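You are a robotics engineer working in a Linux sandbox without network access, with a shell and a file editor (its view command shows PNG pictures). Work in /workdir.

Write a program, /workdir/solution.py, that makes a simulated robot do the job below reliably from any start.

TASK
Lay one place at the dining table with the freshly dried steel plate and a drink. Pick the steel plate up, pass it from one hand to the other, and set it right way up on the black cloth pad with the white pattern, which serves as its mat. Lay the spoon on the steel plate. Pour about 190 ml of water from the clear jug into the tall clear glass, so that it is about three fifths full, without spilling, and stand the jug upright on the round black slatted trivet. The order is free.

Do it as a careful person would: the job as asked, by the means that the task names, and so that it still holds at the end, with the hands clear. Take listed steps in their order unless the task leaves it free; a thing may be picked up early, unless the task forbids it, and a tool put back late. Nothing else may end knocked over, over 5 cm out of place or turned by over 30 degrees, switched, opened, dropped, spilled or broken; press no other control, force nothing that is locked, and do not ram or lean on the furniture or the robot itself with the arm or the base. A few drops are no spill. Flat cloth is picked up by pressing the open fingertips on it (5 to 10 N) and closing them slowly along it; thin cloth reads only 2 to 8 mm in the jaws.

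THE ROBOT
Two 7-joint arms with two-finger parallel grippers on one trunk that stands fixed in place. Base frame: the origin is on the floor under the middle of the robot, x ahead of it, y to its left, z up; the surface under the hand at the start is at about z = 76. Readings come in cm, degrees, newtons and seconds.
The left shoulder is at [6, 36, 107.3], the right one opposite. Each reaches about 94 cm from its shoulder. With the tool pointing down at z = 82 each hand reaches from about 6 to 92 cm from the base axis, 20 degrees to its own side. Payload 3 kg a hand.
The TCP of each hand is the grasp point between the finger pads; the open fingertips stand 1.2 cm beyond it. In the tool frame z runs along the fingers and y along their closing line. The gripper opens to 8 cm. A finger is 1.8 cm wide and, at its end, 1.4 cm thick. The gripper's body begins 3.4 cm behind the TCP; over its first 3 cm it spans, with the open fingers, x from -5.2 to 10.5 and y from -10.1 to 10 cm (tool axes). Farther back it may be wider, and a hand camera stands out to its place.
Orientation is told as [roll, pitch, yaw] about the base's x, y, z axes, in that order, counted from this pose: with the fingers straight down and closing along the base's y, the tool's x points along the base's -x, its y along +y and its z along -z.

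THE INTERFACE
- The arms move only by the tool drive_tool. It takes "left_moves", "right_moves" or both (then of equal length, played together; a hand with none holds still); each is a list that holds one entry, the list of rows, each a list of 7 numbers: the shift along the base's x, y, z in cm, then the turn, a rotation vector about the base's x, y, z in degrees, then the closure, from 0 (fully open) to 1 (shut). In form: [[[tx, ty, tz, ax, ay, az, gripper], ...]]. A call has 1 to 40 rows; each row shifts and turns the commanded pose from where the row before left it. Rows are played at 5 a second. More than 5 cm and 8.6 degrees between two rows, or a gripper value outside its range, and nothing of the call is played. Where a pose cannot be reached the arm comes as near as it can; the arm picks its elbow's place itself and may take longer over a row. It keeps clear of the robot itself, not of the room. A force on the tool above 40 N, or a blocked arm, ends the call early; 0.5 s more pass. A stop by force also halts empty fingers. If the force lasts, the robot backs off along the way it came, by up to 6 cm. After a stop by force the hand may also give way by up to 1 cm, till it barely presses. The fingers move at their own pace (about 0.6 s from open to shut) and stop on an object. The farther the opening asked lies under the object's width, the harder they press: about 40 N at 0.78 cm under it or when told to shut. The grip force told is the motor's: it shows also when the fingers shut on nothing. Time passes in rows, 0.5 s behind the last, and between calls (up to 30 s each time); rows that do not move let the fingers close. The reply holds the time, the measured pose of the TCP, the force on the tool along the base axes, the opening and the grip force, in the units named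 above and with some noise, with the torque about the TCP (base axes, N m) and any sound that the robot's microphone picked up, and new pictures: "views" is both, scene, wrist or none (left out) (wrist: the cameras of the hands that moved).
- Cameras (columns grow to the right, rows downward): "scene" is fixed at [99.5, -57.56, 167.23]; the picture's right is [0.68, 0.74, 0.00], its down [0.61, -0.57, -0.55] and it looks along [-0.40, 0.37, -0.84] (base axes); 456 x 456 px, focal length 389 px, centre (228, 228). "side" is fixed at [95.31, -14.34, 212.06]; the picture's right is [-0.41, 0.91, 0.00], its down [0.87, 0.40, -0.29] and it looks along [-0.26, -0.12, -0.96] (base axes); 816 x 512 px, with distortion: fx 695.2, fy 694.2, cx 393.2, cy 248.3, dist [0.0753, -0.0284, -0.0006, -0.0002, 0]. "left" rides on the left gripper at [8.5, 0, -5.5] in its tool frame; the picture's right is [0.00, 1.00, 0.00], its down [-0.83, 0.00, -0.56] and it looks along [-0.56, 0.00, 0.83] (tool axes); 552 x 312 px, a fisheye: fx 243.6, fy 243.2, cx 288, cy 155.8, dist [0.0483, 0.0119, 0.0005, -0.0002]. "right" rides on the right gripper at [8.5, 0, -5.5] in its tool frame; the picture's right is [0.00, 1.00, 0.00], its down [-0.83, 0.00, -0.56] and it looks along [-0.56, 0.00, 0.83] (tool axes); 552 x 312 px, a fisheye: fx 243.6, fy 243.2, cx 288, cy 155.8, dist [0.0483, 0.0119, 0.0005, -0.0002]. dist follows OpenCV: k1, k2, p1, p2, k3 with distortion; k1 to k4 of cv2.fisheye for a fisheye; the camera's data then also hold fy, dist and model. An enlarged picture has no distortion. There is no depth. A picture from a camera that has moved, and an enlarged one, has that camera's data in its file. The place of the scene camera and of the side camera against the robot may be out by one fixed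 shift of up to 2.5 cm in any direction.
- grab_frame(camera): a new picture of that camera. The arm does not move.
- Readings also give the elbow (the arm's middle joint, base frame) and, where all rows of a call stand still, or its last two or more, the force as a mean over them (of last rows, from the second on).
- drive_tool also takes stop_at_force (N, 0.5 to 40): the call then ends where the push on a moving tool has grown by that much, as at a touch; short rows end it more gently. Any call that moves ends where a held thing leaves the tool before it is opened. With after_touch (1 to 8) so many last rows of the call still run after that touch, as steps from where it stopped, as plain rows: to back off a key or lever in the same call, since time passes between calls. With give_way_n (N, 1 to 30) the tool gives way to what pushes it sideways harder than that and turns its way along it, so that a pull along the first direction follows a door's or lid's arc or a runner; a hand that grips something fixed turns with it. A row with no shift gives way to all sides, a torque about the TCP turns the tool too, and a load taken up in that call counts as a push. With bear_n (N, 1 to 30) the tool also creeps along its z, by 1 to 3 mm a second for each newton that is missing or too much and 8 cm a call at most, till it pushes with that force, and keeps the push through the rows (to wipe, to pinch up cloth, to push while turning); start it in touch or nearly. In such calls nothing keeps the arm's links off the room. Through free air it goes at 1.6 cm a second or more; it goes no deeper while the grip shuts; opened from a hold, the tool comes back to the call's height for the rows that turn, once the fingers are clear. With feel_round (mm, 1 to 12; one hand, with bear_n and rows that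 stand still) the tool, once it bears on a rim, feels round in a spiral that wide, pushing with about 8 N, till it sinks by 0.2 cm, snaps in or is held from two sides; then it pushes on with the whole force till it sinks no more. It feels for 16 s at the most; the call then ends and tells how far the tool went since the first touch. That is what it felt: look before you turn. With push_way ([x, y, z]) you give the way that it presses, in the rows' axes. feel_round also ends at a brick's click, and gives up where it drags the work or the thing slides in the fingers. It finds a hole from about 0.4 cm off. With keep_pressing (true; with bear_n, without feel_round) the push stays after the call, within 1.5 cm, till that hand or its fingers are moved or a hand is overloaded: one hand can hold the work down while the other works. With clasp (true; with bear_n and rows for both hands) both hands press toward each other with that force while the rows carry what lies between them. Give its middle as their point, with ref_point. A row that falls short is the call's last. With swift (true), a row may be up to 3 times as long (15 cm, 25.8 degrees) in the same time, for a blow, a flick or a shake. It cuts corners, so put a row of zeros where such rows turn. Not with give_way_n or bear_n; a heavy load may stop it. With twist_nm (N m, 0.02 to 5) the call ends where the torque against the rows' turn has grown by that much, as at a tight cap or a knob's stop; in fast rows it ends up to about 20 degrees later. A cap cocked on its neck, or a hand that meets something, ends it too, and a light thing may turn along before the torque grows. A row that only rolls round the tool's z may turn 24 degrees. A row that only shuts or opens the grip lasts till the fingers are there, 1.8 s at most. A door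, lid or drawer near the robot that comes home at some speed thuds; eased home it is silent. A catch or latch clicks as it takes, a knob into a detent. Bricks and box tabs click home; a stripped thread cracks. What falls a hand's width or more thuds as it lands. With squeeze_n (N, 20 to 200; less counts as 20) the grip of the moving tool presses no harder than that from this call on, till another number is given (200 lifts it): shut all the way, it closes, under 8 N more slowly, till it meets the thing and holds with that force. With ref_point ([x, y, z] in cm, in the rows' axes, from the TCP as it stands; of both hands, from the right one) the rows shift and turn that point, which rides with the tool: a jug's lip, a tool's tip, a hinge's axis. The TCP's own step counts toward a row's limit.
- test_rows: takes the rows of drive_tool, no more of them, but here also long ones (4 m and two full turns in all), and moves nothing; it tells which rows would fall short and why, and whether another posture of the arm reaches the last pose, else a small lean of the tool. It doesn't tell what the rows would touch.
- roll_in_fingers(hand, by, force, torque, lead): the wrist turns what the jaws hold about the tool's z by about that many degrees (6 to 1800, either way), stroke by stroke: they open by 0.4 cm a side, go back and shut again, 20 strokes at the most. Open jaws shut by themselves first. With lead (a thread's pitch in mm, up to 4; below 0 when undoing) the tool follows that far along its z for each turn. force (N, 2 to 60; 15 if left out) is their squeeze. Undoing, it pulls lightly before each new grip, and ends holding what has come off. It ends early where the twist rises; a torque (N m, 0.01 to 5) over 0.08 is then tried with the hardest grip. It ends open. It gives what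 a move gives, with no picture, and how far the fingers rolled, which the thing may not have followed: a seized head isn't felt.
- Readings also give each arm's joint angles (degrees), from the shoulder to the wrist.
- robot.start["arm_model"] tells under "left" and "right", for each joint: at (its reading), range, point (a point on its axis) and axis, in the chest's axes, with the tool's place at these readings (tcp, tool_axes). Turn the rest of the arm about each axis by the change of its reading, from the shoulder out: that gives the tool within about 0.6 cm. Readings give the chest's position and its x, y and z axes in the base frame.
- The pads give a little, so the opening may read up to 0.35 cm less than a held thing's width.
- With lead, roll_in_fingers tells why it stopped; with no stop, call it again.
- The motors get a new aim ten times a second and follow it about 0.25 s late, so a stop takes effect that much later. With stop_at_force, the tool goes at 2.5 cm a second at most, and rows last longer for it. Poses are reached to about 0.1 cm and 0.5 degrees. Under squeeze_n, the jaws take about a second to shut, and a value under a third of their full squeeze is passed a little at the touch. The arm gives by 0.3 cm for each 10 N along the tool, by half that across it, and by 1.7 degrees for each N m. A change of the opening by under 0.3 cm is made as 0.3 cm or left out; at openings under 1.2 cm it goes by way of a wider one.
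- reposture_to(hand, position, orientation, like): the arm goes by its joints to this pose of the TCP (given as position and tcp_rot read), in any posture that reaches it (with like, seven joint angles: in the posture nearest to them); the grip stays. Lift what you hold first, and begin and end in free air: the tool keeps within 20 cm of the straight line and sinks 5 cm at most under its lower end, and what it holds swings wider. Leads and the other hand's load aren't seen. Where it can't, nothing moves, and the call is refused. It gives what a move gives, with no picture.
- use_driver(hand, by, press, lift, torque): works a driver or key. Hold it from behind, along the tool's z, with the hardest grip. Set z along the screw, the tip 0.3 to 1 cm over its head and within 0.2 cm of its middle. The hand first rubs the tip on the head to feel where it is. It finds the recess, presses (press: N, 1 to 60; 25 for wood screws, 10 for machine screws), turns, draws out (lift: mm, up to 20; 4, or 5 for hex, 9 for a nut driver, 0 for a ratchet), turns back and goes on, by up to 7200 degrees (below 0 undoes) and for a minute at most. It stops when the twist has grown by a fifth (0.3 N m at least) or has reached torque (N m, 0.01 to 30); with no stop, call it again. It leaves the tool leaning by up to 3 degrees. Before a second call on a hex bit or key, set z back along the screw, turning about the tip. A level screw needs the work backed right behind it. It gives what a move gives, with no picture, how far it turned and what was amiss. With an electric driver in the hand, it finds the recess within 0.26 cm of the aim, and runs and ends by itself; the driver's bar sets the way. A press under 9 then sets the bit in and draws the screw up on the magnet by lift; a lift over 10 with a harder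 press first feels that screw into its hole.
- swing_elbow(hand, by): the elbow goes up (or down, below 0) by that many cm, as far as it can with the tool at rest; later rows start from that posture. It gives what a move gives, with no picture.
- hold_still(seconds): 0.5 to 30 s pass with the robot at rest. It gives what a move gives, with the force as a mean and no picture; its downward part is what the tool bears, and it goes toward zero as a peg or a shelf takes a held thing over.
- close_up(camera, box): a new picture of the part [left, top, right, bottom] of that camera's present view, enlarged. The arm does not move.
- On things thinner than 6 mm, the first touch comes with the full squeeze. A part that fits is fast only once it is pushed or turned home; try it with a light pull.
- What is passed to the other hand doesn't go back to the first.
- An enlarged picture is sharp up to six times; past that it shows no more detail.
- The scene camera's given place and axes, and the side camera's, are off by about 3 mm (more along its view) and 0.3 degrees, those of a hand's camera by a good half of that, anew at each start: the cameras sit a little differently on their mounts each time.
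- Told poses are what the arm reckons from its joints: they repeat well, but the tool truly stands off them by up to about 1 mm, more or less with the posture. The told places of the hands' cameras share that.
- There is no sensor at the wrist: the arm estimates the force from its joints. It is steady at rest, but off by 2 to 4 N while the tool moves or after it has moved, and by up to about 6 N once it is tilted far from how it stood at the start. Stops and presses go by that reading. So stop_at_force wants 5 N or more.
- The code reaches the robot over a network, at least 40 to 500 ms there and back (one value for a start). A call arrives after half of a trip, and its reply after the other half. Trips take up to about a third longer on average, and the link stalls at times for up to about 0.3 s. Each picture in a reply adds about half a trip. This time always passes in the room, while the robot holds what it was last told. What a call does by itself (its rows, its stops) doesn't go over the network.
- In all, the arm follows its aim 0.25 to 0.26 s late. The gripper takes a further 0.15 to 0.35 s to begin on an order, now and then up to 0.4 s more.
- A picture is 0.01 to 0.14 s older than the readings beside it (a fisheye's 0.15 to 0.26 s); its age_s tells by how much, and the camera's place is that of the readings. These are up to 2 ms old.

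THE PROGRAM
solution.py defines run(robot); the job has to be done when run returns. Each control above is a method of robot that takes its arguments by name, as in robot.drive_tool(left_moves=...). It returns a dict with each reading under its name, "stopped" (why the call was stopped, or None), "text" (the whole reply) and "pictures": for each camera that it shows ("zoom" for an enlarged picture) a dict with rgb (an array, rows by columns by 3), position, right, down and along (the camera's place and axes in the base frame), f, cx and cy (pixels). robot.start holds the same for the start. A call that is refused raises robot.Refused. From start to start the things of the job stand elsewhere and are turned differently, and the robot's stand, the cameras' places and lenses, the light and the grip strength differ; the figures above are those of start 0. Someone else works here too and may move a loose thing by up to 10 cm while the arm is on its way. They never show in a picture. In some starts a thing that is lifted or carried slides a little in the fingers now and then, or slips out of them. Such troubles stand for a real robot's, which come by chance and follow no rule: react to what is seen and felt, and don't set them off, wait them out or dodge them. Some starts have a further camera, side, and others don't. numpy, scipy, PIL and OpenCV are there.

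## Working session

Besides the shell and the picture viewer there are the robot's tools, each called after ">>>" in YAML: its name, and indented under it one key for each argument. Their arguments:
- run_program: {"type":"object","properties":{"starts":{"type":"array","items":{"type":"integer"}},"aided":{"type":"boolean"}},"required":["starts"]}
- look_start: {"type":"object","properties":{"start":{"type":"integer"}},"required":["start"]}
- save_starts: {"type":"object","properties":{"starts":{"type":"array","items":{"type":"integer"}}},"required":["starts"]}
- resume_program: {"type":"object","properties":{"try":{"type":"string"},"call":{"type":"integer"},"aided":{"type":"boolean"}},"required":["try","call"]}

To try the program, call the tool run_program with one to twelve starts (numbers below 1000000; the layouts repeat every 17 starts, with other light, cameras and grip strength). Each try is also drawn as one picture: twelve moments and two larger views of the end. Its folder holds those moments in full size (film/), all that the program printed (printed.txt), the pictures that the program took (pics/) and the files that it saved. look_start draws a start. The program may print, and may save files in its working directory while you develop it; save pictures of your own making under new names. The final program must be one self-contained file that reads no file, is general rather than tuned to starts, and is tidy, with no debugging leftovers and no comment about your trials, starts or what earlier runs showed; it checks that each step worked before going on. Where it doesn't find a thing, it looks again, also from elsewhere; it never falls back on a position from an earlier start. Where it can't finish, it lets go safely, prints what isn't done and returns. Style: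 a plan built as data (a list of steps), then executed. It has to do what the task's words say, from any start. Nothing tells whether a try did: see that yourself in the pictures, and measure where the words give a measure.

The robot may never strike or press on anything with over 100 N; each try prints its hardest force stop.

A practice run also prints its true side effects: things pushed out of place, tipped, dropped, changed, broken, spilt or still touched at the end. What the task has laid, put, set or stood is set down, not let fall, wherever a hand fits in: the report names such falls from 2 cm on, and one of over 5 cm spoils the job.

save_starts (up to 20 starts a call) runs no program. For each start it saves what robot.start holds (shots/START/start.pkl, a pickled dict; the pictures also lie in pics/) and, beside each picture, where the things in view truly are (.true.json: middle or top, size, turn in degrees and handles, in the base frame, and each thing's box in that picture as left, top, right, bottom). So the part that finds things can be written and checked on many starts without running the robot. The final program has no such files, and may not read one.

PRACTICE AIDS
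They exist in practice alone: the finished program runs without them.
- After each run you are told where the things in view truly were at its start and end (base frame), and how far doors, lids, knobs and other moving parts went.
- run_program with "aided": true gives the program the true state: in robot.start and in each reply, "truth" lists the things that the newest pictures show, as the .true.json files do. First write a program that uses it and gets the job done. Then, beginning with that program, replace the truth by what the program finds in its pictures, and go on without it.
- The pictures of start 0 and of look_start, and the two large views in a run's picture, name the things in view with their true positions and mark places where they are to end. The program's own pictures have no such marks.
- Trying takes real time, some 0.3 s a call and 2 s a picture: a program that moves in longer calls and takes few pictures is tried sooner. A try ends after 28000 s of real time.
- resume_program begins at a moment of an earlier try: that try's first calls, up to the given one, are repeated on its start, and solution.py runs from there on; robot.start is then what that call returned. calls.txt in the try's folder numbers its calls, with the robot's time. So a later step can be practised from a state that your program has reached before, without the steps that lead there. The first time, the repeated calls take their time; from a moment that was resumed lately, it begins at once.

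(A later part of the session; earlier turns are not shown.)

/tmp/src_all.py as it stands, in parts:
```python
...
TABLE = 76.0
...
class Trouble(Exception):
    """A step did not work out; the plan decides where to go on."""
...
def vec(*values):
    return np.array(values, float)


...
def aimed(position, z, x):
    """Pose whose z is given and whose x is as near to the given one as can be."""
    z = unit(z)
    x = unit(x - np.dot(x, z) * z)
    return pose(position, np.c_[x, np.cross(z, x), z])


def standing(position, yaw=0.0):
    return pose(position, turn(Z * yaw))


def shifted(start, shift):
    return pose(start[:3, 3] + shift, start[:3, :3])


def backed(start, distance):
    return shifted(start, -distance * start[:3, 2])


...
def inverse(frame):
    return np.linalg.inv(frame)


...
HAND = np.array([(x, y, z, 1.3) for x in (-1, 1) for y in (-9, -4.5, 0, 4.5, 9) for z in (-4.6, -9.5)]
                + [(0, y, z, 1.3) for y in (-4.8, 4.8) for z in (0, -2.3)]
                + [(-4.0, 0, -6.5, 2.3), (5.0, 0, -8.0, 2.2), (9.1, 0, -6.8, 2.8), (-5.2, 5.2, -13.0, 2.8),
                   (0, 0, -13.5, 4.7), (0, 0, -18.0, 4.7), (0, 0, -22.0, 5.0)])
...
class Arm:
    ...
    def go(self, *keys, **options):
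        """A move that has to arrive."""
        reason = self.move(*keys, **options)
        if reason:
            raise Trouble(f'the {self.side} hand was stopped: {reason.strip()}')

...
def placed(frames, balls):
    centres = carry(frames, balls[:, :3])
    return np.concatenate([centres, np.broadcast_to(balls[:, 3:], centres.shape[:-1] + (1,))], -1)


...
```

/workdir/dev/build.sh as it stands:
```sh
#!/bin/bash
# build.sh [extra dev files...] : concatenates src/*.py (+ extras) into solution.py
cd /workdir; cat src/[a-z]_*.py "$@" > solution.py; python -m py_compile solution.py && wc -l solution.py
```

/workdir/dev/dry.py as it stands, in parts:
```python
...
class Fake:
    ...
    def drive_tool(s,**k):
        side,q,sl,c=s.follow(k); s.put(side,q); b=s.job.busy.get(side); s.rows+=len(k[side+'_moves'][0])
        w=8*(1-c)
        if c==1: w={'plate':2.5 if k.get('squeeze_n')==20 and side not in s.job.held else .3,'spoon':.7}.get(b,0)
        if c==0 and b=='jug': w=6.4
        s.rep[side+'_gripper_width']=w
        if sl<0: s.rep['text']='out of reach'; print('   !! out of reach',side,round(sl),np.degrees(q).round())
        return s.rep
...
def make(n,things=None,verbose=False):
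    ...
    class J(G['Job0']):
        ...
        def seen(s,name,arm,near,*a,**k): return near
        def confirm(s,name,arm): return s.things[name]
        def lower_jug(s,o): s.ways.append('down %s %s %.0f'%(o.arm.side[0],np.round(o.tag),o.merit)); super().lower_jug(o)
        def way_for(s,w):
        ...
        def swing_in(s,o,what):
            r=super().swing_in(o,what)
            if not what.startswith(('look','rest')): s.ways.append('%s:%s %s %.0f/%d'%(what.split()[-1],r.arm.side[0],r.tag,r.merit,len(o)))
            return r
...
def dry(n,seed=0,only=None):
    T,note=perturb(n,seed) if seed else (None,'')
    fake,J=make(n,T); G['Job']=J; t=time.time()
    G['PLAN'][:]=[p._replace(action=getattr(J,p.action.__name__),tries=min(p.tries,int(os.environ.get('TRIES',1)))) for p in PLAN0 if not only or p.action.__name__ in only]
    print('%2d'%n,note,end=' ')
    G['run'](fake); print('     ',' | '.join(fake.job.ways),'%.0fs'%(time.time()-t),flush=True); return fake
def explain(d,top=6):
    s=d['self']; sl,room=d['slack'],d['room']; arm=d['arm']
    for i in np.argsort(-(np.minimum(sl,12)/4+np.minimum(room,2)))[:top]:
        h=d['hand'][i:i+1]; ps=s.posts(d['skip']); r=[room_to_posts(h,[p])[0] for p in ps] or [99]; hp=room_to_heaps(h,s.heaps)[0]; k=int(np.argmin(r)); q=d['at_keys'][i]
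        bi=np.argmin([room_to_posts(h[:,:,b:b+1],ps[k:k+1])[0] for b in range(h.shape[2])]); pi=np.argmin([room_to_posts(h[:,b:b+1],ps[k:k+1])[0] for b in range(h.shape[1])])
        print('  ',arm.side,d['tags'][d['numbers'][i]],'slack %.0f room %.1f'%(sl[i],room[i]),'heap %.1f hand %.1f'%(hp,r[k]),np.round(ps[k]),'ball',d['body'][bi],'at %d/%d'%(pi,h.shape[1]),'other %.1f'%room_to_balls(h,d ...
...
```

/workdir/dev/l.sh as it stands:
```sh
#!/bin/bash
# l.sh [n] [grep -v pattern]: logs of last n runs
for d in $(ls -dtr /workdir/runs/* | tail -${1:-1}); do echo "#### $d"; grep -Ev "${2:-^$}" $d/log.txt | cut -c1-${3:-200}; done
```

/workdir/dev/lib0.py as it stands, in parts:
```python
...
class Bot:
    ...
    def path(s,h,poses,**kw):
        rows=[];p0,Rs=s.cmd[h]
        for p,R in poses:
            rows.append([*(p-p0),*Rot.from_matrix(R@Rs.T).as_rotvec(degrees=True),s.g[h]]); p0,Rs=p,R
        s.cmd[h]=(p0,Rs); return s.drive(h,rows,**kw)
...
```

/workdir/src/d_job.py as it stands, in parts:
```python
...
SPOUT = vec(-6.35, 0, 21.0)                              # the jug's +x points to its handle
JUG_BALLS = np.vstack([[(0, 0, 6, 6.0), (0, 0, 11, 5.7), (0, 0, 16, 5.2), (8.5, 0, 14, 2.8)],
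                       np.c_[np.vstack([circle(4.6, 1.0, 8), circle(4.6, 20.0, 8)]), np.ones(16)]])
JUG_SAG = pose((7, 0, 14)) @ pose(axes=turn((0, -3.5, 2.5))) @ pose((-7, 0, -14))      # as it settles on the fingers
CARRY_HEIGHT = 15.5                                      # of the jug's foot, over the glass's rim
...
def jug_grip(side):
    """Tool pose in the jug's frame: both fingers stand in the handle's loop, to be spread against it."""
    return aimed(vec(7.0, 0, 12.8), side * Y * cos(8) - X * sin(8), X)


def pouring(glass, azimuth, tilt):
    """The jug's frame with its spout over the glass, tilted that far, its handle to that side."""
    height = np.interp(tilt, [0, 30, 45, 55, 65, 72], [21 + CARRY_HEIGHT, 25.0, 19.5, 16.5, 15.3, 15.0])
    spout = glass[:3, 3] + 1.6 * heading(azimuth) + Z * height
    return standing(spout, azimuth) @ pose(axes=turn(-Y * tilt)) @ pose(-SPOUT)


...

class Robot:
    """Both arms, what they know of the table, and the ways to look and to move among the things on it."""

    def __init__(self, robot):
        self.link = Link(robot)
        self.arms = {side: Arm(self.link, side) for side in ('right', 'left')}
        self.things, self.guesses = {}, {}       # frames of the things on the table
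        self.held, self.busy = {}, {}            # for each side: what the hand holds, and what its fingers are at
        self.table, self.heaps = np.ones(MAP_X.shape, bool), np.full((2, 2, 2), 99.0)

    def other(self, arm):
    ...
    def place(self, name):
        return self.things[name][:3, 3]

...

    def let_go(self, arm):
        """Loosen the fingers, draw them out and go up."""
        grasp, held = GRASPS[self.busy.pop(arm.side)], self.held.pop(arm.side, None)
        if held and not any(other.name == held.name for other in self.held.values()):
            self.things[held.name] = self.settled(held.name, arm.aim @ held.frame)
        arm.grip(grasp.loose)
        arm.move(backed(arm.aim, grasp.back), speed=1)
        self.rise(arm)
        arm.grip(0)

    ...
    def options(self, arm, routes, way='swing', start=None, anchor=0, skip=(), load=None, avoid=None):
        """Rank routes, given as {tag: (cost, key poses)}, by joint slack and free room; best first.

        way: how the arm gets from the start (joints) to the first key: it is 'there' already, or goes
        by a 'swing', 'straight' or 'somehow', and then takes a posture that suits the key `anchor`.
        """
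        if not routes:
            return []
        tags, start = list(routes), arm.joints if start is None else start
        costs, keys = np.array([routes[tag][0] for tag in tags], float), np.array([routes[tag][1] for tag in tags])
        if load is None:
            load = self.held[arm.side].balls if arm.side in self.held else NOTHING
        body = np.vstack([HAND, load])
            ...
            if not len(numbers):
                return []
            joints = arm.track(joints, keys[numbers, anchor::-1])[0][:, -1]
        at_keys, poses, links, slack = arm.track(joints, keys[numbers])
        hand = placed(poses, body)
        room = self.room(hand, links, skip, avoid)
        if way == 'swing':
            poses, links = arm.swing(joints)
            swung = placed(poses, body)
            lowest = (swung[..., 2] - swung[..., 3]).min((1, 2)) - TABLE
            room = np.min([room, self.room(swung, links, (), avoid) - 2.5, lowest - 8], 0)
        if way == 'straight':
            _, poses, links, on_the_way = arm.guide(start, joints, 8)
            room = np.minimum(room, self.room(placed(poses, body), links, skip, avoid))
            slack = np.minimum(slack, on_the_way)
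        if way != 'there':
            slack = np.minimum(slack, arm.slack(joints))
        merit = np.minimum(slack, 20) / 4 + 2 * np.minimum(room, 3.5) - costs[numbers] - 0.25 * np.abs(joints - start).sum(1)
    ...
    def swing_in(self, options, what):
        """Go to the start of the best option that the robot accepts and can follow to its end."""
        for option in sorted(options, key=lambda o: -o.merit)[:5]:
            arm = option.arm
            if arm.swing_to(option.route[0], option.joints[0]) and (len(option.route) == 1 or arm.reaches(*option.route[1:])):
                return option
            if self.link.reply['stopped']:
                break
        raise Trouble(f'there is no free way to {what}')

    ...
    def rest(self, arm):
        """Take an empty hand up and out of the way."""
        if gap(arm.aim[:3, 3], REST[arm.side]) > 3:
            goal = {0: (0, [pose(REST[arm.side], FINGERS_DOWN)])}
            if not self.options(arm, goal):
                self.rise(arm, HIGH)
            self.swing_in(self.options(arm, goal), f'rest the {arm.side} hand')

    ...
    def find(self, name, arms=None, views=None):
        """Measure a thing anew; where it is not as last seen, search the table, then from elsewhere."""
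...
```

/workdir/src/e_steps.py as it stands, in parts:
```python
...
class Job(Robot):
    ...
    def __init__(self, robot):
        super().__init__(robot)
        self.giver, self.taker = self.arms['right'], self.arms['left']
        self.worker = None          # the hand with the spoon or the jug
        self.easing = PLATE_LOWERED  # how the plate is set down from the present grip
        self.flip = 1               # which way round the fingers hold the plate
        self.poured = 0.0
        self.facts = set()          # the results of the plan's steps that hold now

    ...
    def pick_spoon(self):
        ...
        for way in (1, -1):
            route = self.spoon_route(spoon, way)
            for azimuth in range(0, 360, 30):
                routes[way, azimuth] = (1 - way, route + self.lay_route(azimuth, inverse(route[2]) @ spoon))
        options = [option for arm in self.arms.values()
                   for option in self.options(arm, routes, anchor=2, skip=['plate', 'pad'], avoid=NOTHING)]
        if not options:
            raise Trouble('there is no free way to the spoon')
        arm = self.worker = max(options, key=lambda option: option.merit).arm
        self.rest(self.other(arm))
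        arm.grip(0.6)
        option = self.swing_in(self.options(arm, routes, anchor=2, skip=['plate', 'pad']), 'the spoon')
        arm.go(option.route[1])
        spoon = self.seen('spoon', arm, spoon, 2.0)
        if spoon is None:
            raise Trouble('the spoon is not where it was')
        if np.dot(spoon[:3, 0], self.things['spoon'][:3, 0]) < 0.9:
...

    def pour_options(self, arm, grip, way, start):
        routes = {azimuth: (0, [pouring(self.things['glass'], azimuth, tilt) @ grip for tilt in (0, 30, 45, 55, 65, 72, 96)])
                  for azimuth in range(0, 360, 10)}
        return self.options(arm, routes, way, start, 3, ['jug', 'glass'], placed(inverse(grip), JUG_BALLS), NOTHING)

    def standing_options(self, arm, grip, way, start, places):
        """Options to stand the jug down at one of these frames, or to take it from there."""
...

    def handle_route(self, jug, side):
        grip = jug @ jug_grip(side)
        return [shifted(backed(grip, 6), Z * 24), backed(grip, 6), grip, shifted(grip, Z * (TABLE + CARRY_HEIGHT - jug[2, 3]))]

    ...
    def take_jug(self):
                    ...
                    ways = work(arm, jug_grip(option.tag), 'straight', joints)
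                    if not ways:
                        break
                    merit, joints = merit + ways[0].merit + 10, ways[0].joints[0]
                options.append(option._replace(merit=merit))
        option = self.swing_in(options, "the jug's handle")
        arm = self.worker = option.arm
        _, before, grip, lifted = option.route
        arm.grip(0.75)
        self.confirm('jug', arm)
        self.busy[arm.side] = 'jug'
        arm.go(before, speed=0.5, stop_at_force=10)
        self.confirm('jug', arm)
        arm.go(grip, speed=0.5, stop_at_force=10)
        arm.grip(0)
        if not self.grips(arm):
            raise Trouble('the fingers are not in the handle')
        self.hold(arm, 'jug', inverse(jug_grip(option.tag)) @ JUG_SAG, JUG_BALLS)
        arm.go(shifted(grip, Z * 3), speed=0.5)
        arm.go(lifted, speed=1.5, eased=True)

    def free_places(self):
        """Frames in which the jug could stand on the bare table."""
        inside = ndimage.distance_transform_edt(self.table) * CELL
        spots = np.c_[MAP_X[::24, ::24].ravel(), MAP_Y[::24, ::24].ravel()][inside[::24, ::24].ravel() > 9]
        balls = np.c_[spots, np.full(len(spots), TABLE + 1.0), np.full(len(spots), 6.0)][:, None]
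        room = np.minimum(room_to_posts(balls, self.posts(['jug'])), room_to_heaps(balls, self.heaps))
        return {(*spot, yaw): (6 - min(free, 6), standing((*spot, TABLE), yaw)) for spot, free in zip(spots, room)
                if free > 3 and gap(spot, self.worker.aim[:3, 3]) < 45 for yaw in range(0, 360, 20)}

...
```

```bash
cd /workdir && dev/l.sh 2 "short|None|MOVED|grip |measure [gtp]" 200 | tail -66
```

```text
#### /workdir/runs/022_start34
[0] == find_things t 0.0 cpu 0
[24]  measure jug 0.60 [ 77.9 -50.2  76. ] yaw -90 err [-0.1  0. ] yaw -0.4 true z 86.5 tilt 0
[36] == x_jug t 42.9 cpu 9
[40]  measure jug 0.61 [ 77.9 -50.2  76. ] yaw -91 err [-0.1  0. ] yaw -0.5 true z 86.5 tilt 0
[43]  way turn right 1 merit 11.4 of 1 [ -19.   42.    4.   51.   -3.   87. -105.]
[46] down w 4.8 [-0.5  0.5  1.6] [-1.5 -0.9  0.9] jug [ 78.  -50.2  86.5] tilt 0 yaw -90.0 -91
[48] shut w 2.18 [ 0.3 -0.7  1.6] [-0.8  1.5 -0.3] jug [ 77.9 -50.2  86.5] tilt 0 yaw -91.0 -91
[50] turn w 2.18 [-0.1 -0.9  1.1] [-0.4 -2.  -0.2] jug [ 77.7 -50.2  86.5] tilt 0 yaw -104.0 -105
[52] turn w 2.18 [-1.2 -0.5  0.4] [ 1.2 -3.  -2.2] jug [ 77.9 -50.1  86.5] tilt 0 yaw -119.0 -121
[54] turn w 2.18 [-1.1  1.4  2. ] [-1.6 -1.5  0.4] jug [ 77.9 -50.   86.5] tilt 0 yaw -134.0 -135
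[56] turn w 2.18 [-1.2  3.2  1.1] [-2.   0.7  1.3] jug [ 78.  -50.   86.5] tilt 0 yaw -149.0 -150
[59] open w 4.77 [-0.3  1.7 -0.1] [-1.   0.1 -2. ] jug [ 78.  -50.1  86.5] tilt 0 yaw -149.0 -150
[65]  measure jug 0.57 [ 77.9 -50.   76. ] yaw -149 err [-0.  0.] yaw -0.3 true z 86.5 tilt 0
[68]  way turn right 1 merit 11.5 of 1 [-12.  23.  -4.  82.   2.  76. -46.]
[71] down w 4.77 [-1.5  0.9  1.3] [-0.3 -2.5 -0.8] jug [ 78.  -50.1  86.5] tilt 0 yaw -149.0 -150
[73] shut w 2.18 [-2.1  0.2  1.4] [ 1.6 -2.6 -0.2] jug [ 78.  -50.1  86.5] tilt 0 yaw -149.0 -150
[75] turn w 2.18 [-2.7 -1.2 -2.8] [-1.  -3.6 -2.2] jug [ 77.2 -48.8  86.7] tilt 2 yaw -164.0 -165
[77] turn w 2.18 [-2.4 -1.4 -3.2] [-0.5 -2.6 -2.5] jug [ 77.  -47.4  86.7] tilt 2 yaw -179.0 -180
[79] turn w 2.18 [-1.9 -0.1 -0.9] [-1.5 -0.6 -3.5] jug [ 77.2 -45.8  86.7] tilt 2 yaw 165.0 165
[81] turn w 2.18 [-3.6  1.2 -2. ] [-1.7 -0.3 -3.1] jug [ 77.6 -44.4  86.7] tilt 2 yaw 150.0 150
[84] open w 4.77 [-1.   1.6  1.4] [-0.5 -1.3 -1.9] jug [ 77.9 -44.4  86.5] tilt 0 yaw 150.0 150
[90]  measure jug 0.53 [ 77.9 -44.5  76. ] yaw 150 err [ 0.  -0.1] yaw -0.1 true z 86.5 tilt 0
[94]  measure jug 0.52 [ 78.  -44.5  76. ] yaw 149 err [ 0.  -0.1] yaw -0.8 true z 86.5 tilt 0
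[97]  way turn right 1 merit 11.6 of 1 [ 1. 18. -6. 89.  3. 73. 25.]
[100] down w 4.77 [-1.3  1.5  1.7] [-2.3 -1.3 -0.7] jug [ 77.9 -44.4  86.5] tilt 0 yaw 150.0 149
[102] shut w 2.19 [-1.9  1.7  1.7] [-0.6 -1.6  0.2] jug [ 78.  -44.3  86.5] tilt 0 yaw 150.0 149
[104] turn w 2.19 [0.4 1.8 1.3] [-2.1 -0.1 -4.1] jug [ 77.9 -44.7  86.5] tilt 0 yaw 177.0 179
[106] turn w 2.19 [-1.4  1.   1.3] [-1.2 -0.7 -0.3] jug [ 78.1 -44.7  86.5] tilt 0 yaw -153.0 -151
[108] turn w 2.19 [0.5 1.  2.4] [-0.1  1.2 -2.5] jug [ 78.2 -44.7  86.5] tilt 0 yaw -123.0 -121
[110] turn w 2.19 [-2.1  1.2  1. ] [-0.9 -0.6 -0.6] jug [ 78.2 -44.5  86.5] tilt 0 yaw -93.0 -91
[113] open w 4.78 [-1.1  0.3  0.6] [-1.1 -0.3 -1.9] jug [ 78.2 -44.5  86.5] tilt 0 yaw -93.0 -91
#### /workdir/runs/022_start0
[0] == find_things t 0.0 cpu 0
[24]  measure jug 0.62 [ 77.8 -50.4  76. ] yaw -90 err [-0.2 -0.2] yaw -0.1 true z 86.5 tilt 0
[36] == x_jug t 44.3 cpu 9
[40]  measure jug 0.62 [ 77.8 -50.4  76. ] yaw -91 err [-0.2 -0.2] yaw -0.8 true z 86.5 tilt 0
[43]  way turn right 1 merit 11.4 of 1 [ -20.   43.    5.   50.   -3.   87. -105.]
[46] down w 4.81 [-1.1  3.   2. ] [-3.1 -1.   0.3] jug [ 78.  -50.2  86.5] tilt 0 yaw -90.0 -91
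[48] shut w 2.16 [1.3 1.9 2.1] [-2.1  3.9 -0.6] jug [ 77.8 -50.2  86.5] tilt 0 yaw -91.0 -91
[50] turn w 2.16 [-0.2  2.5  3.2] [-4.5 -4.2  0.4] jug [ 77.9 -50.3  86.5] tilt 0 yaw -105.0 -106
[52] turn w 2.16 [ 1.4 -0.1  1.8] [-3.5 -1.1  1.4] jug [ 77.8 -50.2  86.5] tilt 0 yaw -120.0 -121
[54] turn w 2.16 [-2.2 -1.2  2.5] [2.6 1.9 1.9] jug [ 77.8 -50.1  86.5] tilt 0 yaw -135.0 -136
[56] turn w 2.16 [-2.5  0.1  1.2] [-4.6 -1.6  0.1] jug [ 77.8 -50.1  86.5] tilt 0 yaw -150.0 -151
[59] open w 4.86 [-1.1  0.7  1.1] [-1.3 -0.5  1.6] jug [ 77.8 -50.1  86.5] tilt 0 yaw -150.0 -151
[65]  measure jug 0.58 [ 77.7 -50.3  76. ] yaw -149 err [-0.1 -0.2] yaw 1.0 true z 86.5 tilt 0
[68]  way turn right 1 merit 11.5 of 1 [-13.  23.  -3.  82.   1.  76. -47.]
[71] down w 4.81 [ 0.3 -0.2 -0.5] [0.2 1.2 1.1] jug [ 77.8 -50.1  86.5] tilt 0 yaw -150.0 -149
[73] shut w 2.16 [ 0.8 -0.8 -0.1] [-2.1  0.8  0.2] jug [ 77.8 -50.2  86.5] tilt 0 yaw -149.0 -149
[75] turn w 2.16 [-0.8  0.4 -2.6] [-3.1 -1.5 -0.6] jug [ 77.  -48.9  86.7] tilt 1 yaw -164.0 -164
[77] turn w 2.16 [-1.7  0.3  0.8] [-3.   1.9 -0.1] jug [ 76.8 -47.4  86.7] tilt 1 yaw -179.0 -180
[79] turn w 2.16 [-3.3  2.  -1.3] [-3.9  0.1 -1.4] jug [ 76.9 -45.8  86.7] tilt 1 yaw 166.0 166
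[81] turn w 2.16 [-1.1  1.3 -2.5] [-4.8  0.5 -0.8] jug [ 77.4 -44.4  86.7] tilt 1 yaw 151.0 151
[84] open w 4.76 [ 0.   1.4 -0.3] [-1.2  0.2  0.5] jug [ 77.7 -44.4  86.5] tilt 0 yaw 151.0 151
[90]  measure jug 0.54 [ 77.6 -44.7  76. ] yaw 149 err [-0.2 -0.3] yaw -1.6 true z 86.5 tilt 0
[94]  measure jug 0.53 [ 77.6 -44.7  76. ] yaw 150 err [-0.1 -0.3] yaw -1.2 true z 86.5 tilt 0
[97]  way turn right 1 merit 11.6 of 1 [ 0. 17. -6. 90.  2. 72. 25.]
[100] down w 4.76 [-2.   1.1  0.8] [-1.4 -3.5  2. ] jug [ 77.7 -44.4  86.5] tilt 0 yaw 151.0 150
[102] shut w 2.18 [-1.7  1.6  0.9] [-3.4  0.9  0.8] jug [ 77.6 -44.5  86.5] tilt 0 yaw 151.0 150
[104] turn w 2.18 [-1.9 -0.3  0.4] [ 3.  -0.1  1.2] jug [ 77.5 -44.7  86.5] tilt 0 yaw 179.0 180
[106] turn w 2.18 [1.1 1.1 1.4] [-0.8 -0.1 -0.1] jug [ 77.6 -44.9  86.5] tilt 0 yaw -152.0 -150
[108] turn w 2.18 [-1.4  2.5 -0.3] [-0.3 -1.8  2.6] jug [ 77.8 -44.7  86.5] tilt 0 yaw -122.0 -120
[110] turn w 2.18 [-1.2  2.2  1.7] [-1.7  2.8 -1.9] jug [ 77.8 -44.7  86.5] tilt 0 yaw -92.0 -90
[113] open w 4.78 [-0.2  1.2  1.4] [-0.7 -0.1  0.9] jug [ 77.8 -44.7  86.5] tilt 0 yaw -92.0 -90
```

```bash
cd /workdir && python - <<'EOF'
def sub(s,a,b):
    assert a in s,a
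    return s.replace(a,b,1)
p='src/d_job.py'; s=open(p).read()
s=sub(s,'''def pouring(''','''def jug_pinch(way):
    """Tool pose in the jug's frame from which it is turned on the spot, by the top of its handle."""
    return aimed(vec(7.6, 0, 18.5), -Z, way * X)


def pouring(''')
open(p,'w').write(s)
p='src/e_steps.py'; s=open(p).read()
a=s.index("    def handle_route("); b=s.index("        arm.grip(0.75)\n        self.confirm")
s=s[:a]+'''    def turn_options(self):
        jug, options = self.things['jug'], []
        for way in (1, -1):
            routes = {}
            for by in range(-240, 241, 15):
                keys = [jug @ standing((0, 0, 0), by * share) @ jug_pinch(way) for share in np.linspace(0, 1, 9)]
                routes[by] = (abs(by) / 60 + 1 - way, [shifted(keys[0], Z * 16), *keys, shifted(keys[-1], Z * 14)])
            for arm in self.arms.values():
                options += self.options(arm, routes, anchor=5, skip=['jug'], load=placed(inverse(jug_pinch(way)), HANDLE_BALLS))
        return options

    def grip_options(self, turns):
        """Options to take the jug, turned by one of these {angle: cost}, ranked also by the work that is left."""
        routes, options = {}, []
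        for by, cost in turns.items():
            for side in (1, -1):
                grip = self.things['jug'] @ standing((0, 0, 0), by) @ jug_grip(side)
                lifted = shifted(grip, Z * (TABLE + CARRY_HEIGHT - self.place('jug')[2]))
                for back, height in ((7, 24), (11, 14)):
                    routes[by, side, height] = (cost, [shifted(backed(grip, back), Z * height), backed(grip, 7), grip, lifted])
        for arm in self.arms.values():
            picks = self.options(arm, routes, anchor=2, skip=['jug'])
            # Upright, the jug cannot be carried from one bend of the wrist to the other: try the best of each kind.
            for option in {(o.tag[0] == 0, o.tag[1], np.sign(o.joints[2][4])): o for o in picks[::-1]}.values():
                merit, joints = option.merit, option.joints[-1]
                for work in [self.pour_options, self.trivet_options]['glass filled' in self.facts:]:
                    ways = work(arm, jug_grip(option.tag[1]), joints)
                    if not ways:
                        break
                    merit, joints = merit + ways[0].merit + 15, ways[0].joints[0]
                options.append(option._replace(merit=merit))
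        return options

    def pick_jug(self):
        for name in ('glass', 'trivet', 'jug'):
            self.find(name)
        for arm in self.arms.values():
            self.rest(arm)
        turns = self.turn_options()
        options = self.grip_options({**{option.tag: 3 + (12 - option.merit) / 2 for option in sorted(turns, key=merit_of)}, 0: 0})
        by = max(options, key=merit_of).tag[0] if options else 0
        if by:
            self.turn_jug([option for option in turns if option.tag == by])
            options = self.grip_options({0: 0})
        self.take_jug([option for option in options if option.tag[0] == 0])

    def turn_jug(self, options):
        option = self.swing_in(options, 'turn the jug')
        arm, (_, pinch, *arc, up) = option.arm, option.route
        arm.grip(0.35)
        self.confirm('jug', arm)
        self.busy[arm.side] = 'jug'
        arm.go(pinch, speed=0.5, stop_at_force=8)
        if not 1.6 < arm.grip(1) < 2.8:
            raise Trouble('the fingers missed the handle')
        jug, grip = self.things['jug'], inverse(self.things['jug']) @ pinch
        arm.go(*[jug @ standing((0, 0, 0), by) @ grip for by in np.linspace(0, option.tag, abs(option.tag) // 3 + 1)[1:]])
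        self.things['jug'] = arm.aim @ inverse(grip)
        self.let_go(arm, 0.35)
        self.find('jug')
        for arm in self.arms.values():
            self.rest(arm)

    def take_jug(self, options):
        option = self.swing_in(options, "the jug's handle")
        arm = self.worker = option.arm
        _, before, grip, lifted = option.route
        self.jug_home = self.things['jug']
'''+s[b:]
s=sub(s,"jug_grip(option.tag)) @ JUG_SAG","jug_grip(option.tag[1])) @ JUG_SAG")
a=s.index("    def free_places("); b=s.index("    def lower_jug(")
s=s[:a]+'''    def put_jug_back(self):
        places = {by: (abs(by) / 10, self.jug_home @ standing((0, 0, 0), by)) for by in range(-30, 31, 10)}
        options = self.standing_options(self.worker, inverse(self.held[self.worker.side].frame), None, places)
        if not options:
            raise Trouble('there is no free way to put the jug back')
        self.lower_jug(options[0])

    def way_for(self, work):
        """The best option for work with the jug; where the present grip has none, the jug is put back."""
        options = work(self.worker, inverse(self.held[self.worker.side].frame), None)
        if not options:
            self.put_jug_back()
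            raise Trouble('the jug has to be taken in another way')
        return options[0]

'''+s[b:]
s=s.replace("grip, way, start","grip, start").replace("routes, way, start,","routes, 'straight', start,")
s=sub(s,"        self.poured = 0.0\n","        self.jug_home = None        # where the jug was taken from\n        self.poured = 0.0\n")
s=s.replace("key=lambda option: option.merit","key=merit_of")
open(p,'w').write(s)
p='src/d_job.py'; s=open(p).read()
s=sub(s,"JUG_BALLS = np.vstack([[(0, 0, 6, 6.0), (0, 0, 11, 5.7), (0, 0, 16, 5.2), (8.5, 0, 14, 2.8)],","HANDLE_BALLS = np.array([(7.5, 0, 8, 1.5), (9.6, 0, 11.5, 1.5), (10.0, 0, 15, 1.5)])\nJUG_BALLS = np.vstack([[(0, 0, 6, 6.0), (0, 0, 11, 5.7), (0, 0, 16, 5.2)], HANDLE_BALLS,")
s=sub(s,"def let_go(self, arm):","def let_go(self, arm, closure=None):")
s=sub(s,"arm.grip(grasp.loose)","arm.grip(closure or grasp.loose)")
s=sub(s,"sorted(options, key=lambda o: -o.merit)","sorted(options, key=merit_of, reverse=True)")
s=sub(s,"""

class Robot:""","""

def merit_of(option):
    return option.merit


class Robot:""")
s=sub(s,"by a 'swing', 'straight' or 'somehow', and","by a 'swing' or 'straight', and")
open(p,'w').write(s)
p='dev/dry.py'; s=open(p).read()
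s=s.replace("        if c==0 and b=='jug'","        if c==1 and b=='jug': w=2.2\n        if c==0 and b=='jug'")
s=s.replace("def confirm(s,name,arm): return s.things[name]","def confirm(s,name,arm): return s.things[name]")
open(p,'w').write(s)
EOF
export OMP_NUM_THREADS=1; time python dev/dry.py all 2>&1 | sed 's/.*spoon:/  spoon:/' | cut -c1-220
```

```text
 0  stand_jug: the jug has to be taken in another way
Not done: jug on the trivet
  spoon:r (1, 180) 11/25 | handle:r (0, 1, 24) 33/1 | pour 280 9 | glass:l (300, 34) 8/15 | down r 0 12 5s
 1  stand_jug: the jug has to be taken in another way
Not done: jug on the trivet
  spoon:l (-1, 210) 9/12 | handle:r (0, 1, 24) 32/1 | pour 290 10 | glass:l (300, 34) 9/23 | down r 10 11 5s
 2  pour: the jug has to be taken in another way
Not done: glass filled, jug on the trivet
  spoon:r (1, 0) 11/25 | handle:r (0, -1, 24) 10/1 | down r 0 11 4s
 3  pick_jug: there is no free way to the jug's handle
Not done: glass filled, jug on the trivet
  spoon:r (1, 300) 11/21 5s
 4  The place is laid, with 185 ml in the glass.
  spoon:r (1, 30) 11/22 | handle:r (0, -1, 24) 36/1 | pour 240 11 | glass:l (320, 34) 9/25 | down r 190 11 7s
 5  The place is laid, with 185 ml in the glass.
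  spoon:r (1, 0) 11/15 | handle:r (0, 1, 14) 28/1 | pour 300 9 | glass:l (300, 34) 9/23 | down r 290 9 6s
 6  The place is laid, with 185 ml in the glass.
  spoon:r (1, 330) 9/15 | handle:r (0, -1, 24) 38/1 | pour 210 12 | glass:l (320, 34) 9/23 | down r 185 6 6s
 7  pour: the jug has to be taken in another way
Not done: glass filled, jug on the trivet
  spoon:r (1, 0) 11/15 | handle:r (0, 1, 14) 4/1 | down r 0 10 4s
 8  pick_jug: there is no free way to the jug's handle
Not done: glass filled, jug on the trivet
  spoon:r (1, 0) 10/19 4s
 9  The place is laid, with 185 ml in the glass.
  spoon:r (1, 180) 11/25 | handle:r (0, 1, 24) 54/1 | pour 280 9 | glass:l (320, 42) 6/14 | down r 290 5 7s
10  The place is laid, with 185 ml in the glass.
  spoon:r (1, 180) 11/25 | handle:r (0, -1, 24) 61/1 | pour 240 12 | glass:l (340, 34) 9/24 | down r 175 11 7s
11  The place is laid, with 185 ml in the glass.
  spoon:r (1, 180) 12/26 | handle:r (0, 1, 14) 30/1 | pour 300 10 | glass:l (340, 34) 9/22 | down r 305 3 6s
12  stand_jug: the jug has to be taken in another way
Not done: jug on the trivet
  spoon:r (1, 0) 11/14 | handle:r (0, 1, 14) 27/1 | pour 290 9 | glass:l (320, 34) 9/25 | down r 0 9 7s
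13  stand_jug: the jug has to be taken in another way
Not done: jug on the trivet
  spoon:r (1, 0) 11/25 | handle:r (0, 1, 24) 32/1 | pour 280 9 | glass:l (320, 34) 9/22 | down r 0 11 7s
14  stand_jug: the jug has to be taken in another way
Not done: jug on the trivet
  spoon:r (1, 0) 11/15 | handle:r (0, 1, 14) 28/1 | pour 280 10 | glass:l (280, 52) 7/14 | down r 0 9 5s
15  stand_jug: the jug has to be taken in another way
Not done: jug on the trivet
  spoon:r (1, 300) 11/18 | handle:r (0, 1, 14) 28/1 | pour 280 7 | glass:l (320, 34) 9/21 | down r 0 7 7s
16  pour: the jug has to be taken in another way
Not done: glass filled, jug on the trivet
  spoon:r (1, 0) 11/25 | handle:r (0, 1, 24) 8/1 | down r 0 11 5s
real	1m38.638s
user	1m36.257s
sys	0m0.644s
```

```bash
cd /workdir && python - <<'EOF'
def sub(s,a,b):
    assert a in s,a
    return s.replace(a,b,1)
p='src/d_job.py'; s=open(p).read()
s=sub(s,"            swung = placed(poses, body)\n","            swung = placed(poses, HAND)\n")
s=sub(s,"by a 'swing' or 'straight', and","by a 'swing' (empty) or 'straight', and")
open(p,'w').write(s)
EOF
cat > /tmp/t5.py <<'EOF'
import sys; sys.path.insert(0,'/workdir/dev'); from dry import *
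for n in (0,3):
    j=at(n); DBG[:]=[0]; t=j.turn_options(); print(sorted({o.tag for o in t})); explain(DBG[1])
EOF
OMP_NUM_THREADS=1 python /tmp/t5.py | cut -c1-400
```

```text
[-210, -195, -180, -165, -150, -135, -120, -105, -90, -75, -60, -45, -30, -15, 0, 15]
   right -180 slack 19 room 3.8 heap 13.3 hand 3.8 [ 80. -32.   3.  88.] ball [2.  0.  7.  1.5] at 38/44 other 62.4 keyslack [19. 40. 51. 61. 67. 70. 70. 67. 60. 43. 39.] [ -19.   43.    4.   49.   -3.   88. -106.]
   right -165 slack 19 room 5.1 heap 15.1 hand 5.1 [ 80. -32.   3.  88.] ball [2.  0.  7.  1.5] at 38/44 other 60.6 keyslack [19. 40. 51. 59. 66. 70. 71. 69. 64. 57. 46.] [ -19.   43.    4.   49.   -3.   88. -106.]
   right -195 slack 19 room 3.8 heap 11.6 hand 3.8 [ 80. -32.   3.  88.] ball [2.  0.  7.  1.5] at 37/44 other 63.7 keyslack [19. 40. 52. 62. 68. 71. 69. 64. 52. 29. 26.] [ -18.   43.    3.   49.   -2.   88. -106.]
   right -105 slack 19 room 10.0 heap 17.4 hand 11.1 [ 80. -32.   3.  88.] ball [0.  4.8 0.  1.3] at 38/44 other 65.5 keyslack [19. 40. 47. 53. 58. 63. 67. 69. 70. 71. 61.] [ -16.   43.   -2.   49.    2.   88. -107.]
   right -120 slack 18 room 9.2 heap 17.4 hand 9.2 [ 80. -32.   3.  88.] ball [0.  4.8 0.  1.3] at 38/44 other 63.3 keyslack [18. 39. 47. 54. 60. 65. 68. 70. 70. 69. 59.] [-34.  48.  37.  48. -27.  90. -98.]
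   right -120 slack 19 room 9.2 heap 17.4 hand 9.2 [ 80. -32.   3.  88.] ball [0.  4.8 0.  1.3] at 38/44 other 63.3 keyslack [19. 40. 48. 55. 60. 65. 68. 70. 71. 69. 59.] [ -14.   44.   -6.   49.    4.   88. -108.]
[-225, -210, -195, -180, -165, -150, -135, -120, -105, -90, -75, -60, -45, -30, -15, 0, 15, 30, 45, 60, 75, 90, 105, 120, 135, 150, 165, 180, 195, 210, 225, 240]
   right -195 slack 18 room 10.0 heap 11.5 hand 14.7 [ 53. -17.   3.  88.] ball [ 9.1  0.  -6.8  2.8] at 31/44 other 55.6 keyslack [63. 69. 61. 55. 50. 48. 50. 54. 42. 19. 18.] [  9.  16. -12.  96.   3.  69. 101.]
   right -180 slack 32 room 10.0 heap 13.2 hand 14.7 [ 53. -17.   3.  88.] ball [ 9.1  0.  -6.8  2.8] at 33/44 other 53.0 keyslack [63. 69. 62. 55. 51. 48. 49. 52. 55. 33. 32.] [  7.  12.  -9. 101.   2.  67.  87.]
   right -210 slack 18 room 9.9 heap 9.9 hand 14.7 [ 53. -17.   3.  88.] ball [ 9.1  0.  -6.8  2.8] at 30/44 other 55.4 keyslack [63. 69. 61. 54. 50. 49. 52. 58. 46. 22. 18.] [ 44.  31. -59.  90.  28.  75. 101.]
   right -105 slack 48 room 10.0 heap 16.7 hand 18.0 [ 53. -17.   3.  88.] ball [ 1.   9.  -4.6  1.3] at 38/44 other 56.9 keyslack [63. 69. 65. 61. 57. 54. 51. 49. 48. 48. 58.] [  1.  10. -10. 126.   3.  44.  -9.]
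   right -120 slack 48 room 10.0 heap 16.7 hand 18.0 [ 53. -17.   3.  88.] ball [ 1.   9.  -4.6  1.3] at 34/44 other 55.8 keyslack [63. 69. 64. 60. 55. 52. 50. 48. 48. 49. 59.] [ -4.  10.  -4. 126.   1.  44.   7.]
   right -135 slack 48 room 10.0 heap 16.7 hand 15.7 [ 53. -17.   3.  88.] ball [ 9.1  0.  -6.8  2.8] at 38/44 other 53.1 keyslack [63. 69. 64. 59. 54. 51. 49. 48. 49. 52. 61.] [ -2.  10.  -6. 126.   1.  44.   2.]
```

```bash
cd /workdir && export OMP_NUM_THREADS=1; (python dev/dry.py 0,1,2,3,4,5,6,7,8 > /tmp/a.txt 2>&1 & python dev/dry.py 9,10,11,12,13,14,15,16 > /tmp/b.txt 2>&1; wait); cat /tmp/a.txt /tmp/b.txt | sed 's/.*spoon:/  spoon:/' | sed 's/The place is laid.*/ok/' | cut -c1-220
```

```text
 0  ok
  spoon:r (1, 180) 11/25 | jug:r -60 9/1 | handle:r (0, 1, 24) 64/1 | pour 220 12 | glass:l (300, 52) 8/4 | down r 225 11 7s
 1  ok
  spoon:l (-1, 210) 9/12 | jug:r -45 10/3 | handle:r (0, 1, 24) 62/1 | pour 240 12 | glass:l (280, 34) 9/10 | down r 230 11 7s
 2  ok
  spoon:r (1, 0) 11/25 | jug:r 90 8/2 | handle:r (0, -1, 24) 59/1 | pour 160 12 | glass:l (300, 52) 7/6 | down r 170 12 7s
 3  ok
  spoon:r (1, 300) 11/21 | jug:r 105 9/4 | handle:r (0, -1, 24) 63/1 | pour 40 12 | glass:l (240, 52) 3/1 | down r 60 12 10s
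 4  ok
  spoon:r (1, 30) 11/22 | jug:r -45 9/2 | handle:r (0, -1, 24) 60/1 | pour 100 11 | glass:l (240, 52) 7/8 | down r 80 11 10s
 5  ok
  spoon:r (1, 0) 11/15 | jug:r -195 8/2 | handle:r (0, -1, 24) 60/1 | pour 80 11 | glass:l (280, 52) 3/2 | down r 90 10 7s
 6  ok
  spoon:r (1, 330) 9/15 | jug:r 30 11/2 | handle:r (0, 1, 24) 58/1 | pour 210 12 | glass:l (260, 34) 8/6 | down r 195 7 7s
 7  ok
  spoon:r (1, 0) 11/15 | jug:r -120 9/2 | handle:r (0, -1, 24) 64/2 | pour 170 12 | glass:l (300, 52) 5/8 | down r 190 12 7s
 8  ok
  spoon:r (1, 0) 10/19 | jug:r -45 10/2 | handle:r (0, 1, 24) 60/1 | pour 210 12 | glass:l (260, 34) 8/6 | down r 195 10 7s
 9  ok
  spoon:r (1, 180) 11/25 | jug:r -120 8/1 | handle:r (0, -1, 24) 65/1 | pour 170 12 | glass:l (300, 52) 5/10 | down r 180 12 9s
10  ok
  spoon:r (1, 180) 11/25 | handle:r (0, -1, 24) 61/1 | pour 240 12 | glass:l (340, 34) 9/24 | down r 175 11 9s
11  ok
  spoon:r (1, 180) 12/26 | jug:r -45 10/3 | handle:r (0, 1, 24) 63/1 | pour 220 11 | glass:l (260, 34) 8/7 | down r 210 11 7s
12  ok
  spoon:r (1, 0) 11/14 | jug:r -45 10/2 | handle:r (0, 1, 24) 63/1 | pour 210 11 | glass:l (260, 34) 8/6 | down r 220 12 9s
13  ok
  spoon:r (1, 0) 11/25 | jug:r -105 9/1 | handle:r (0, -1, 24) 58/1 | pour 190 12 | glass:l (300, 34) 8/20 | down r 130 6 9s
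14  ok
  spoon:r (1, 0) 11/15 | jug:r -60 10/1 | handle:r (0, 1, 24) 64/1 | pour 220 12 | glass:l (280, 52) 7/4 | down r 230 11 7s
15  ok
  spoon:r (1, 300) 11/18 | jug:r 105 6/2 | handle:r (0, -1, 24) 62/1 | pour 20 12 | glass:l (300, 52) 3/1 | down r 45 12 9s
16  ok
  spoon:r (1, 0) 11/25 | jug:r -105 9/1 | handle:r (0, -1, 24) 64/2 | pour 170 12 | glass:l (300, 52) 5/5 | down r 185 12 10s
```

```bash
cd /workdir && dev/build.sh dev/harness.py
```

```text
1511 solution.py
```

>>> run_program:
  starts: [0,3,5]
  aided: true

```text
start 0: the program ran to its end; ended at 471 s after 301 calls; force stops 0; side effects: none; picture: runs/023_start0/film.png
truly, at the start (base frame, cm): steel plate middle [53.5, -45.0, 77.4], turned -175.0 degrees; pot holder middle [48.5, -17.9, 76.9]; spoon middle [70.0, -2.0, 76.8], turned -90.0 degrees; water jug middle [78.0, -52.4, 86.5], turned -90.0 degrees; tall glass middle [80.4, -32.2, 82.3], turned -107.0 degrees; trivet middle [88.6, -17.2, 76.9], turned -178.0 degrees
truly, at the end (base frame, cm): steel plate middle [49.0, -17.9, 79.2], turned 176.0 degrees; pot holder middle [48.5, -17.9, 76.9]; spoon middle [47.0, -17.8, 79.8], turned 0.0 degrees; water jug middle [88.2, -19.2, 88.3], turned -132.0 degrees; tall glass middle [80.4, -32.2, 82.3], turned -107.0 degrees; trivet middle [88.6, -17.2, 76.9], turned -178.0 degrees
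The place is laid, with 185 ml in the glass.

start 3: the program ran to its end; ended at 493 s after 292 calls; force stops 0; side effects: none; picture: runs/023_start3/film.png
truly, at the start (base frame, cm): steel plate middle [44.3, -41.0, 77.4], turned 176.0 degrees; pot holder middle [38.5, -12.9, 76.9]; spoon middle [60.0, 3.0, 76.8], turned -90.0 degrees; water jug middle [68.0, -47.4, 86.5], turned -90.0 degrees; tall glass middle [53.4, -16.8, 82.3], turned -66.0 degrees; trivet middle [69.0, -11.0, 76.9], turned -90.0 degrees
truly, at the end (base frame, cm): steel plate middle [37.6, -12.2, 79.2], turned 145.0 degrees; pot holder middle [38.6, -12.9, 76.9]; spoon middle [35.6, -12.7, 79.8], turned 14.0 degrees; water jug middle [69.8, -44.6, 86.5], turned 12.0 degrees; tall glass middle [51.2, -16.6, 82.3], turned -62.0 degrees; trivet middle [69.0, -11.0, 76.9], turned -90.0 degrees; red cloth middle [90.8, -40.1, 77.3], its own corners [[85.7, -27.0, 76.3], [83.1, -41.9, 76.6], [85.1, -49.3, 78.3], [96.6, -29.9, 78.1]], 51% lying open
pick_jug: the right hand was stopped: stopped in row 8 (right hand): the arm was blocked; the commanded pose is now the measured one
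pick_jug: the jug is not where it was
pick_jug: the jug is not where it was
pick_jug: the jug is not where it was
pick_jug: the jug is not where it was
Not done: glass filled, jug on the trivet

start 5: the program ran to its end; ended at 560 s after 404 calls; force stops 0; side effects: water jug is still touched; glass is still touched; picture: runs/023_start5/film.png
truly, at the start (base frame, cm): steel plate middle [50.1, -45.4, 77.4], turned -172.0 degrees; pot holder middle [43.5, -17.9, 76.9]; spoon middle [65.0, -2.0, 76.8], turned -90.0 degrees; water jug middle [73.0, -52.4, 86.5], turned -90.0 degrees; tall glass middle [72.4, -19.8, 82.3], turned 105.0 degrees; trivet middle [91.0, -19.3, 76.9], turned 67.0 degrees; lid middle [79.9, -2.6, 77.1], turned -44.0 degrees; toothpick tube middle [81.3, -1.1, 77.1], turned -44.0 degrees; bag of snacks middle [84.6, 10.4, 79.2]; bag of rolls middle [80.3, 28.0, 79.0]
truly, at the end (base frame, cm): steel plate middle [43.7, -17.6, 79.2], turned 151.0 degrees; pot holder middle [43.5, -17.9, 76.9]; spoon middle [41.6, -17.5, 79.8], turned 0.0 degrees; water jug middle [91.5, -16.9, 88.5], turned 80.0 degrees; tall glass middle [72.6, -19.8, 82.3], turned 105.0 degrees; trivet middle [91.0, -19.3, 76.9], turned 67.0 degrees; lid middle [79.9, -2.6, 77.1], turned -44.0 degrees; toothpick tube middle [81.3, -1.1, 77.1], turned -44.0 degrees; bag of snacks middle [84.6, 10.4, 79.2]; red cloth middle [95.8, -45.1, 77.3], its own corners [[90.7, -32.0, 76.3], [88.1, -46.9, 76.6], [90.1, -54.2, 78.3], [101.6, -34.9, 78.1]], 51% lying open; bag of rolls middle [80.3, 28.0, 79.0]
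stand_jug: the right hand was stopped: stopped in row 1 (right hand): the arm was blocked (forearm on something outside); the commanded pose is now the measured one
stand_jug: the trivet was not found
stand_jug: the trivet was not found
stand_jug: the trivet was not found
Not done: jug on the trivet
```

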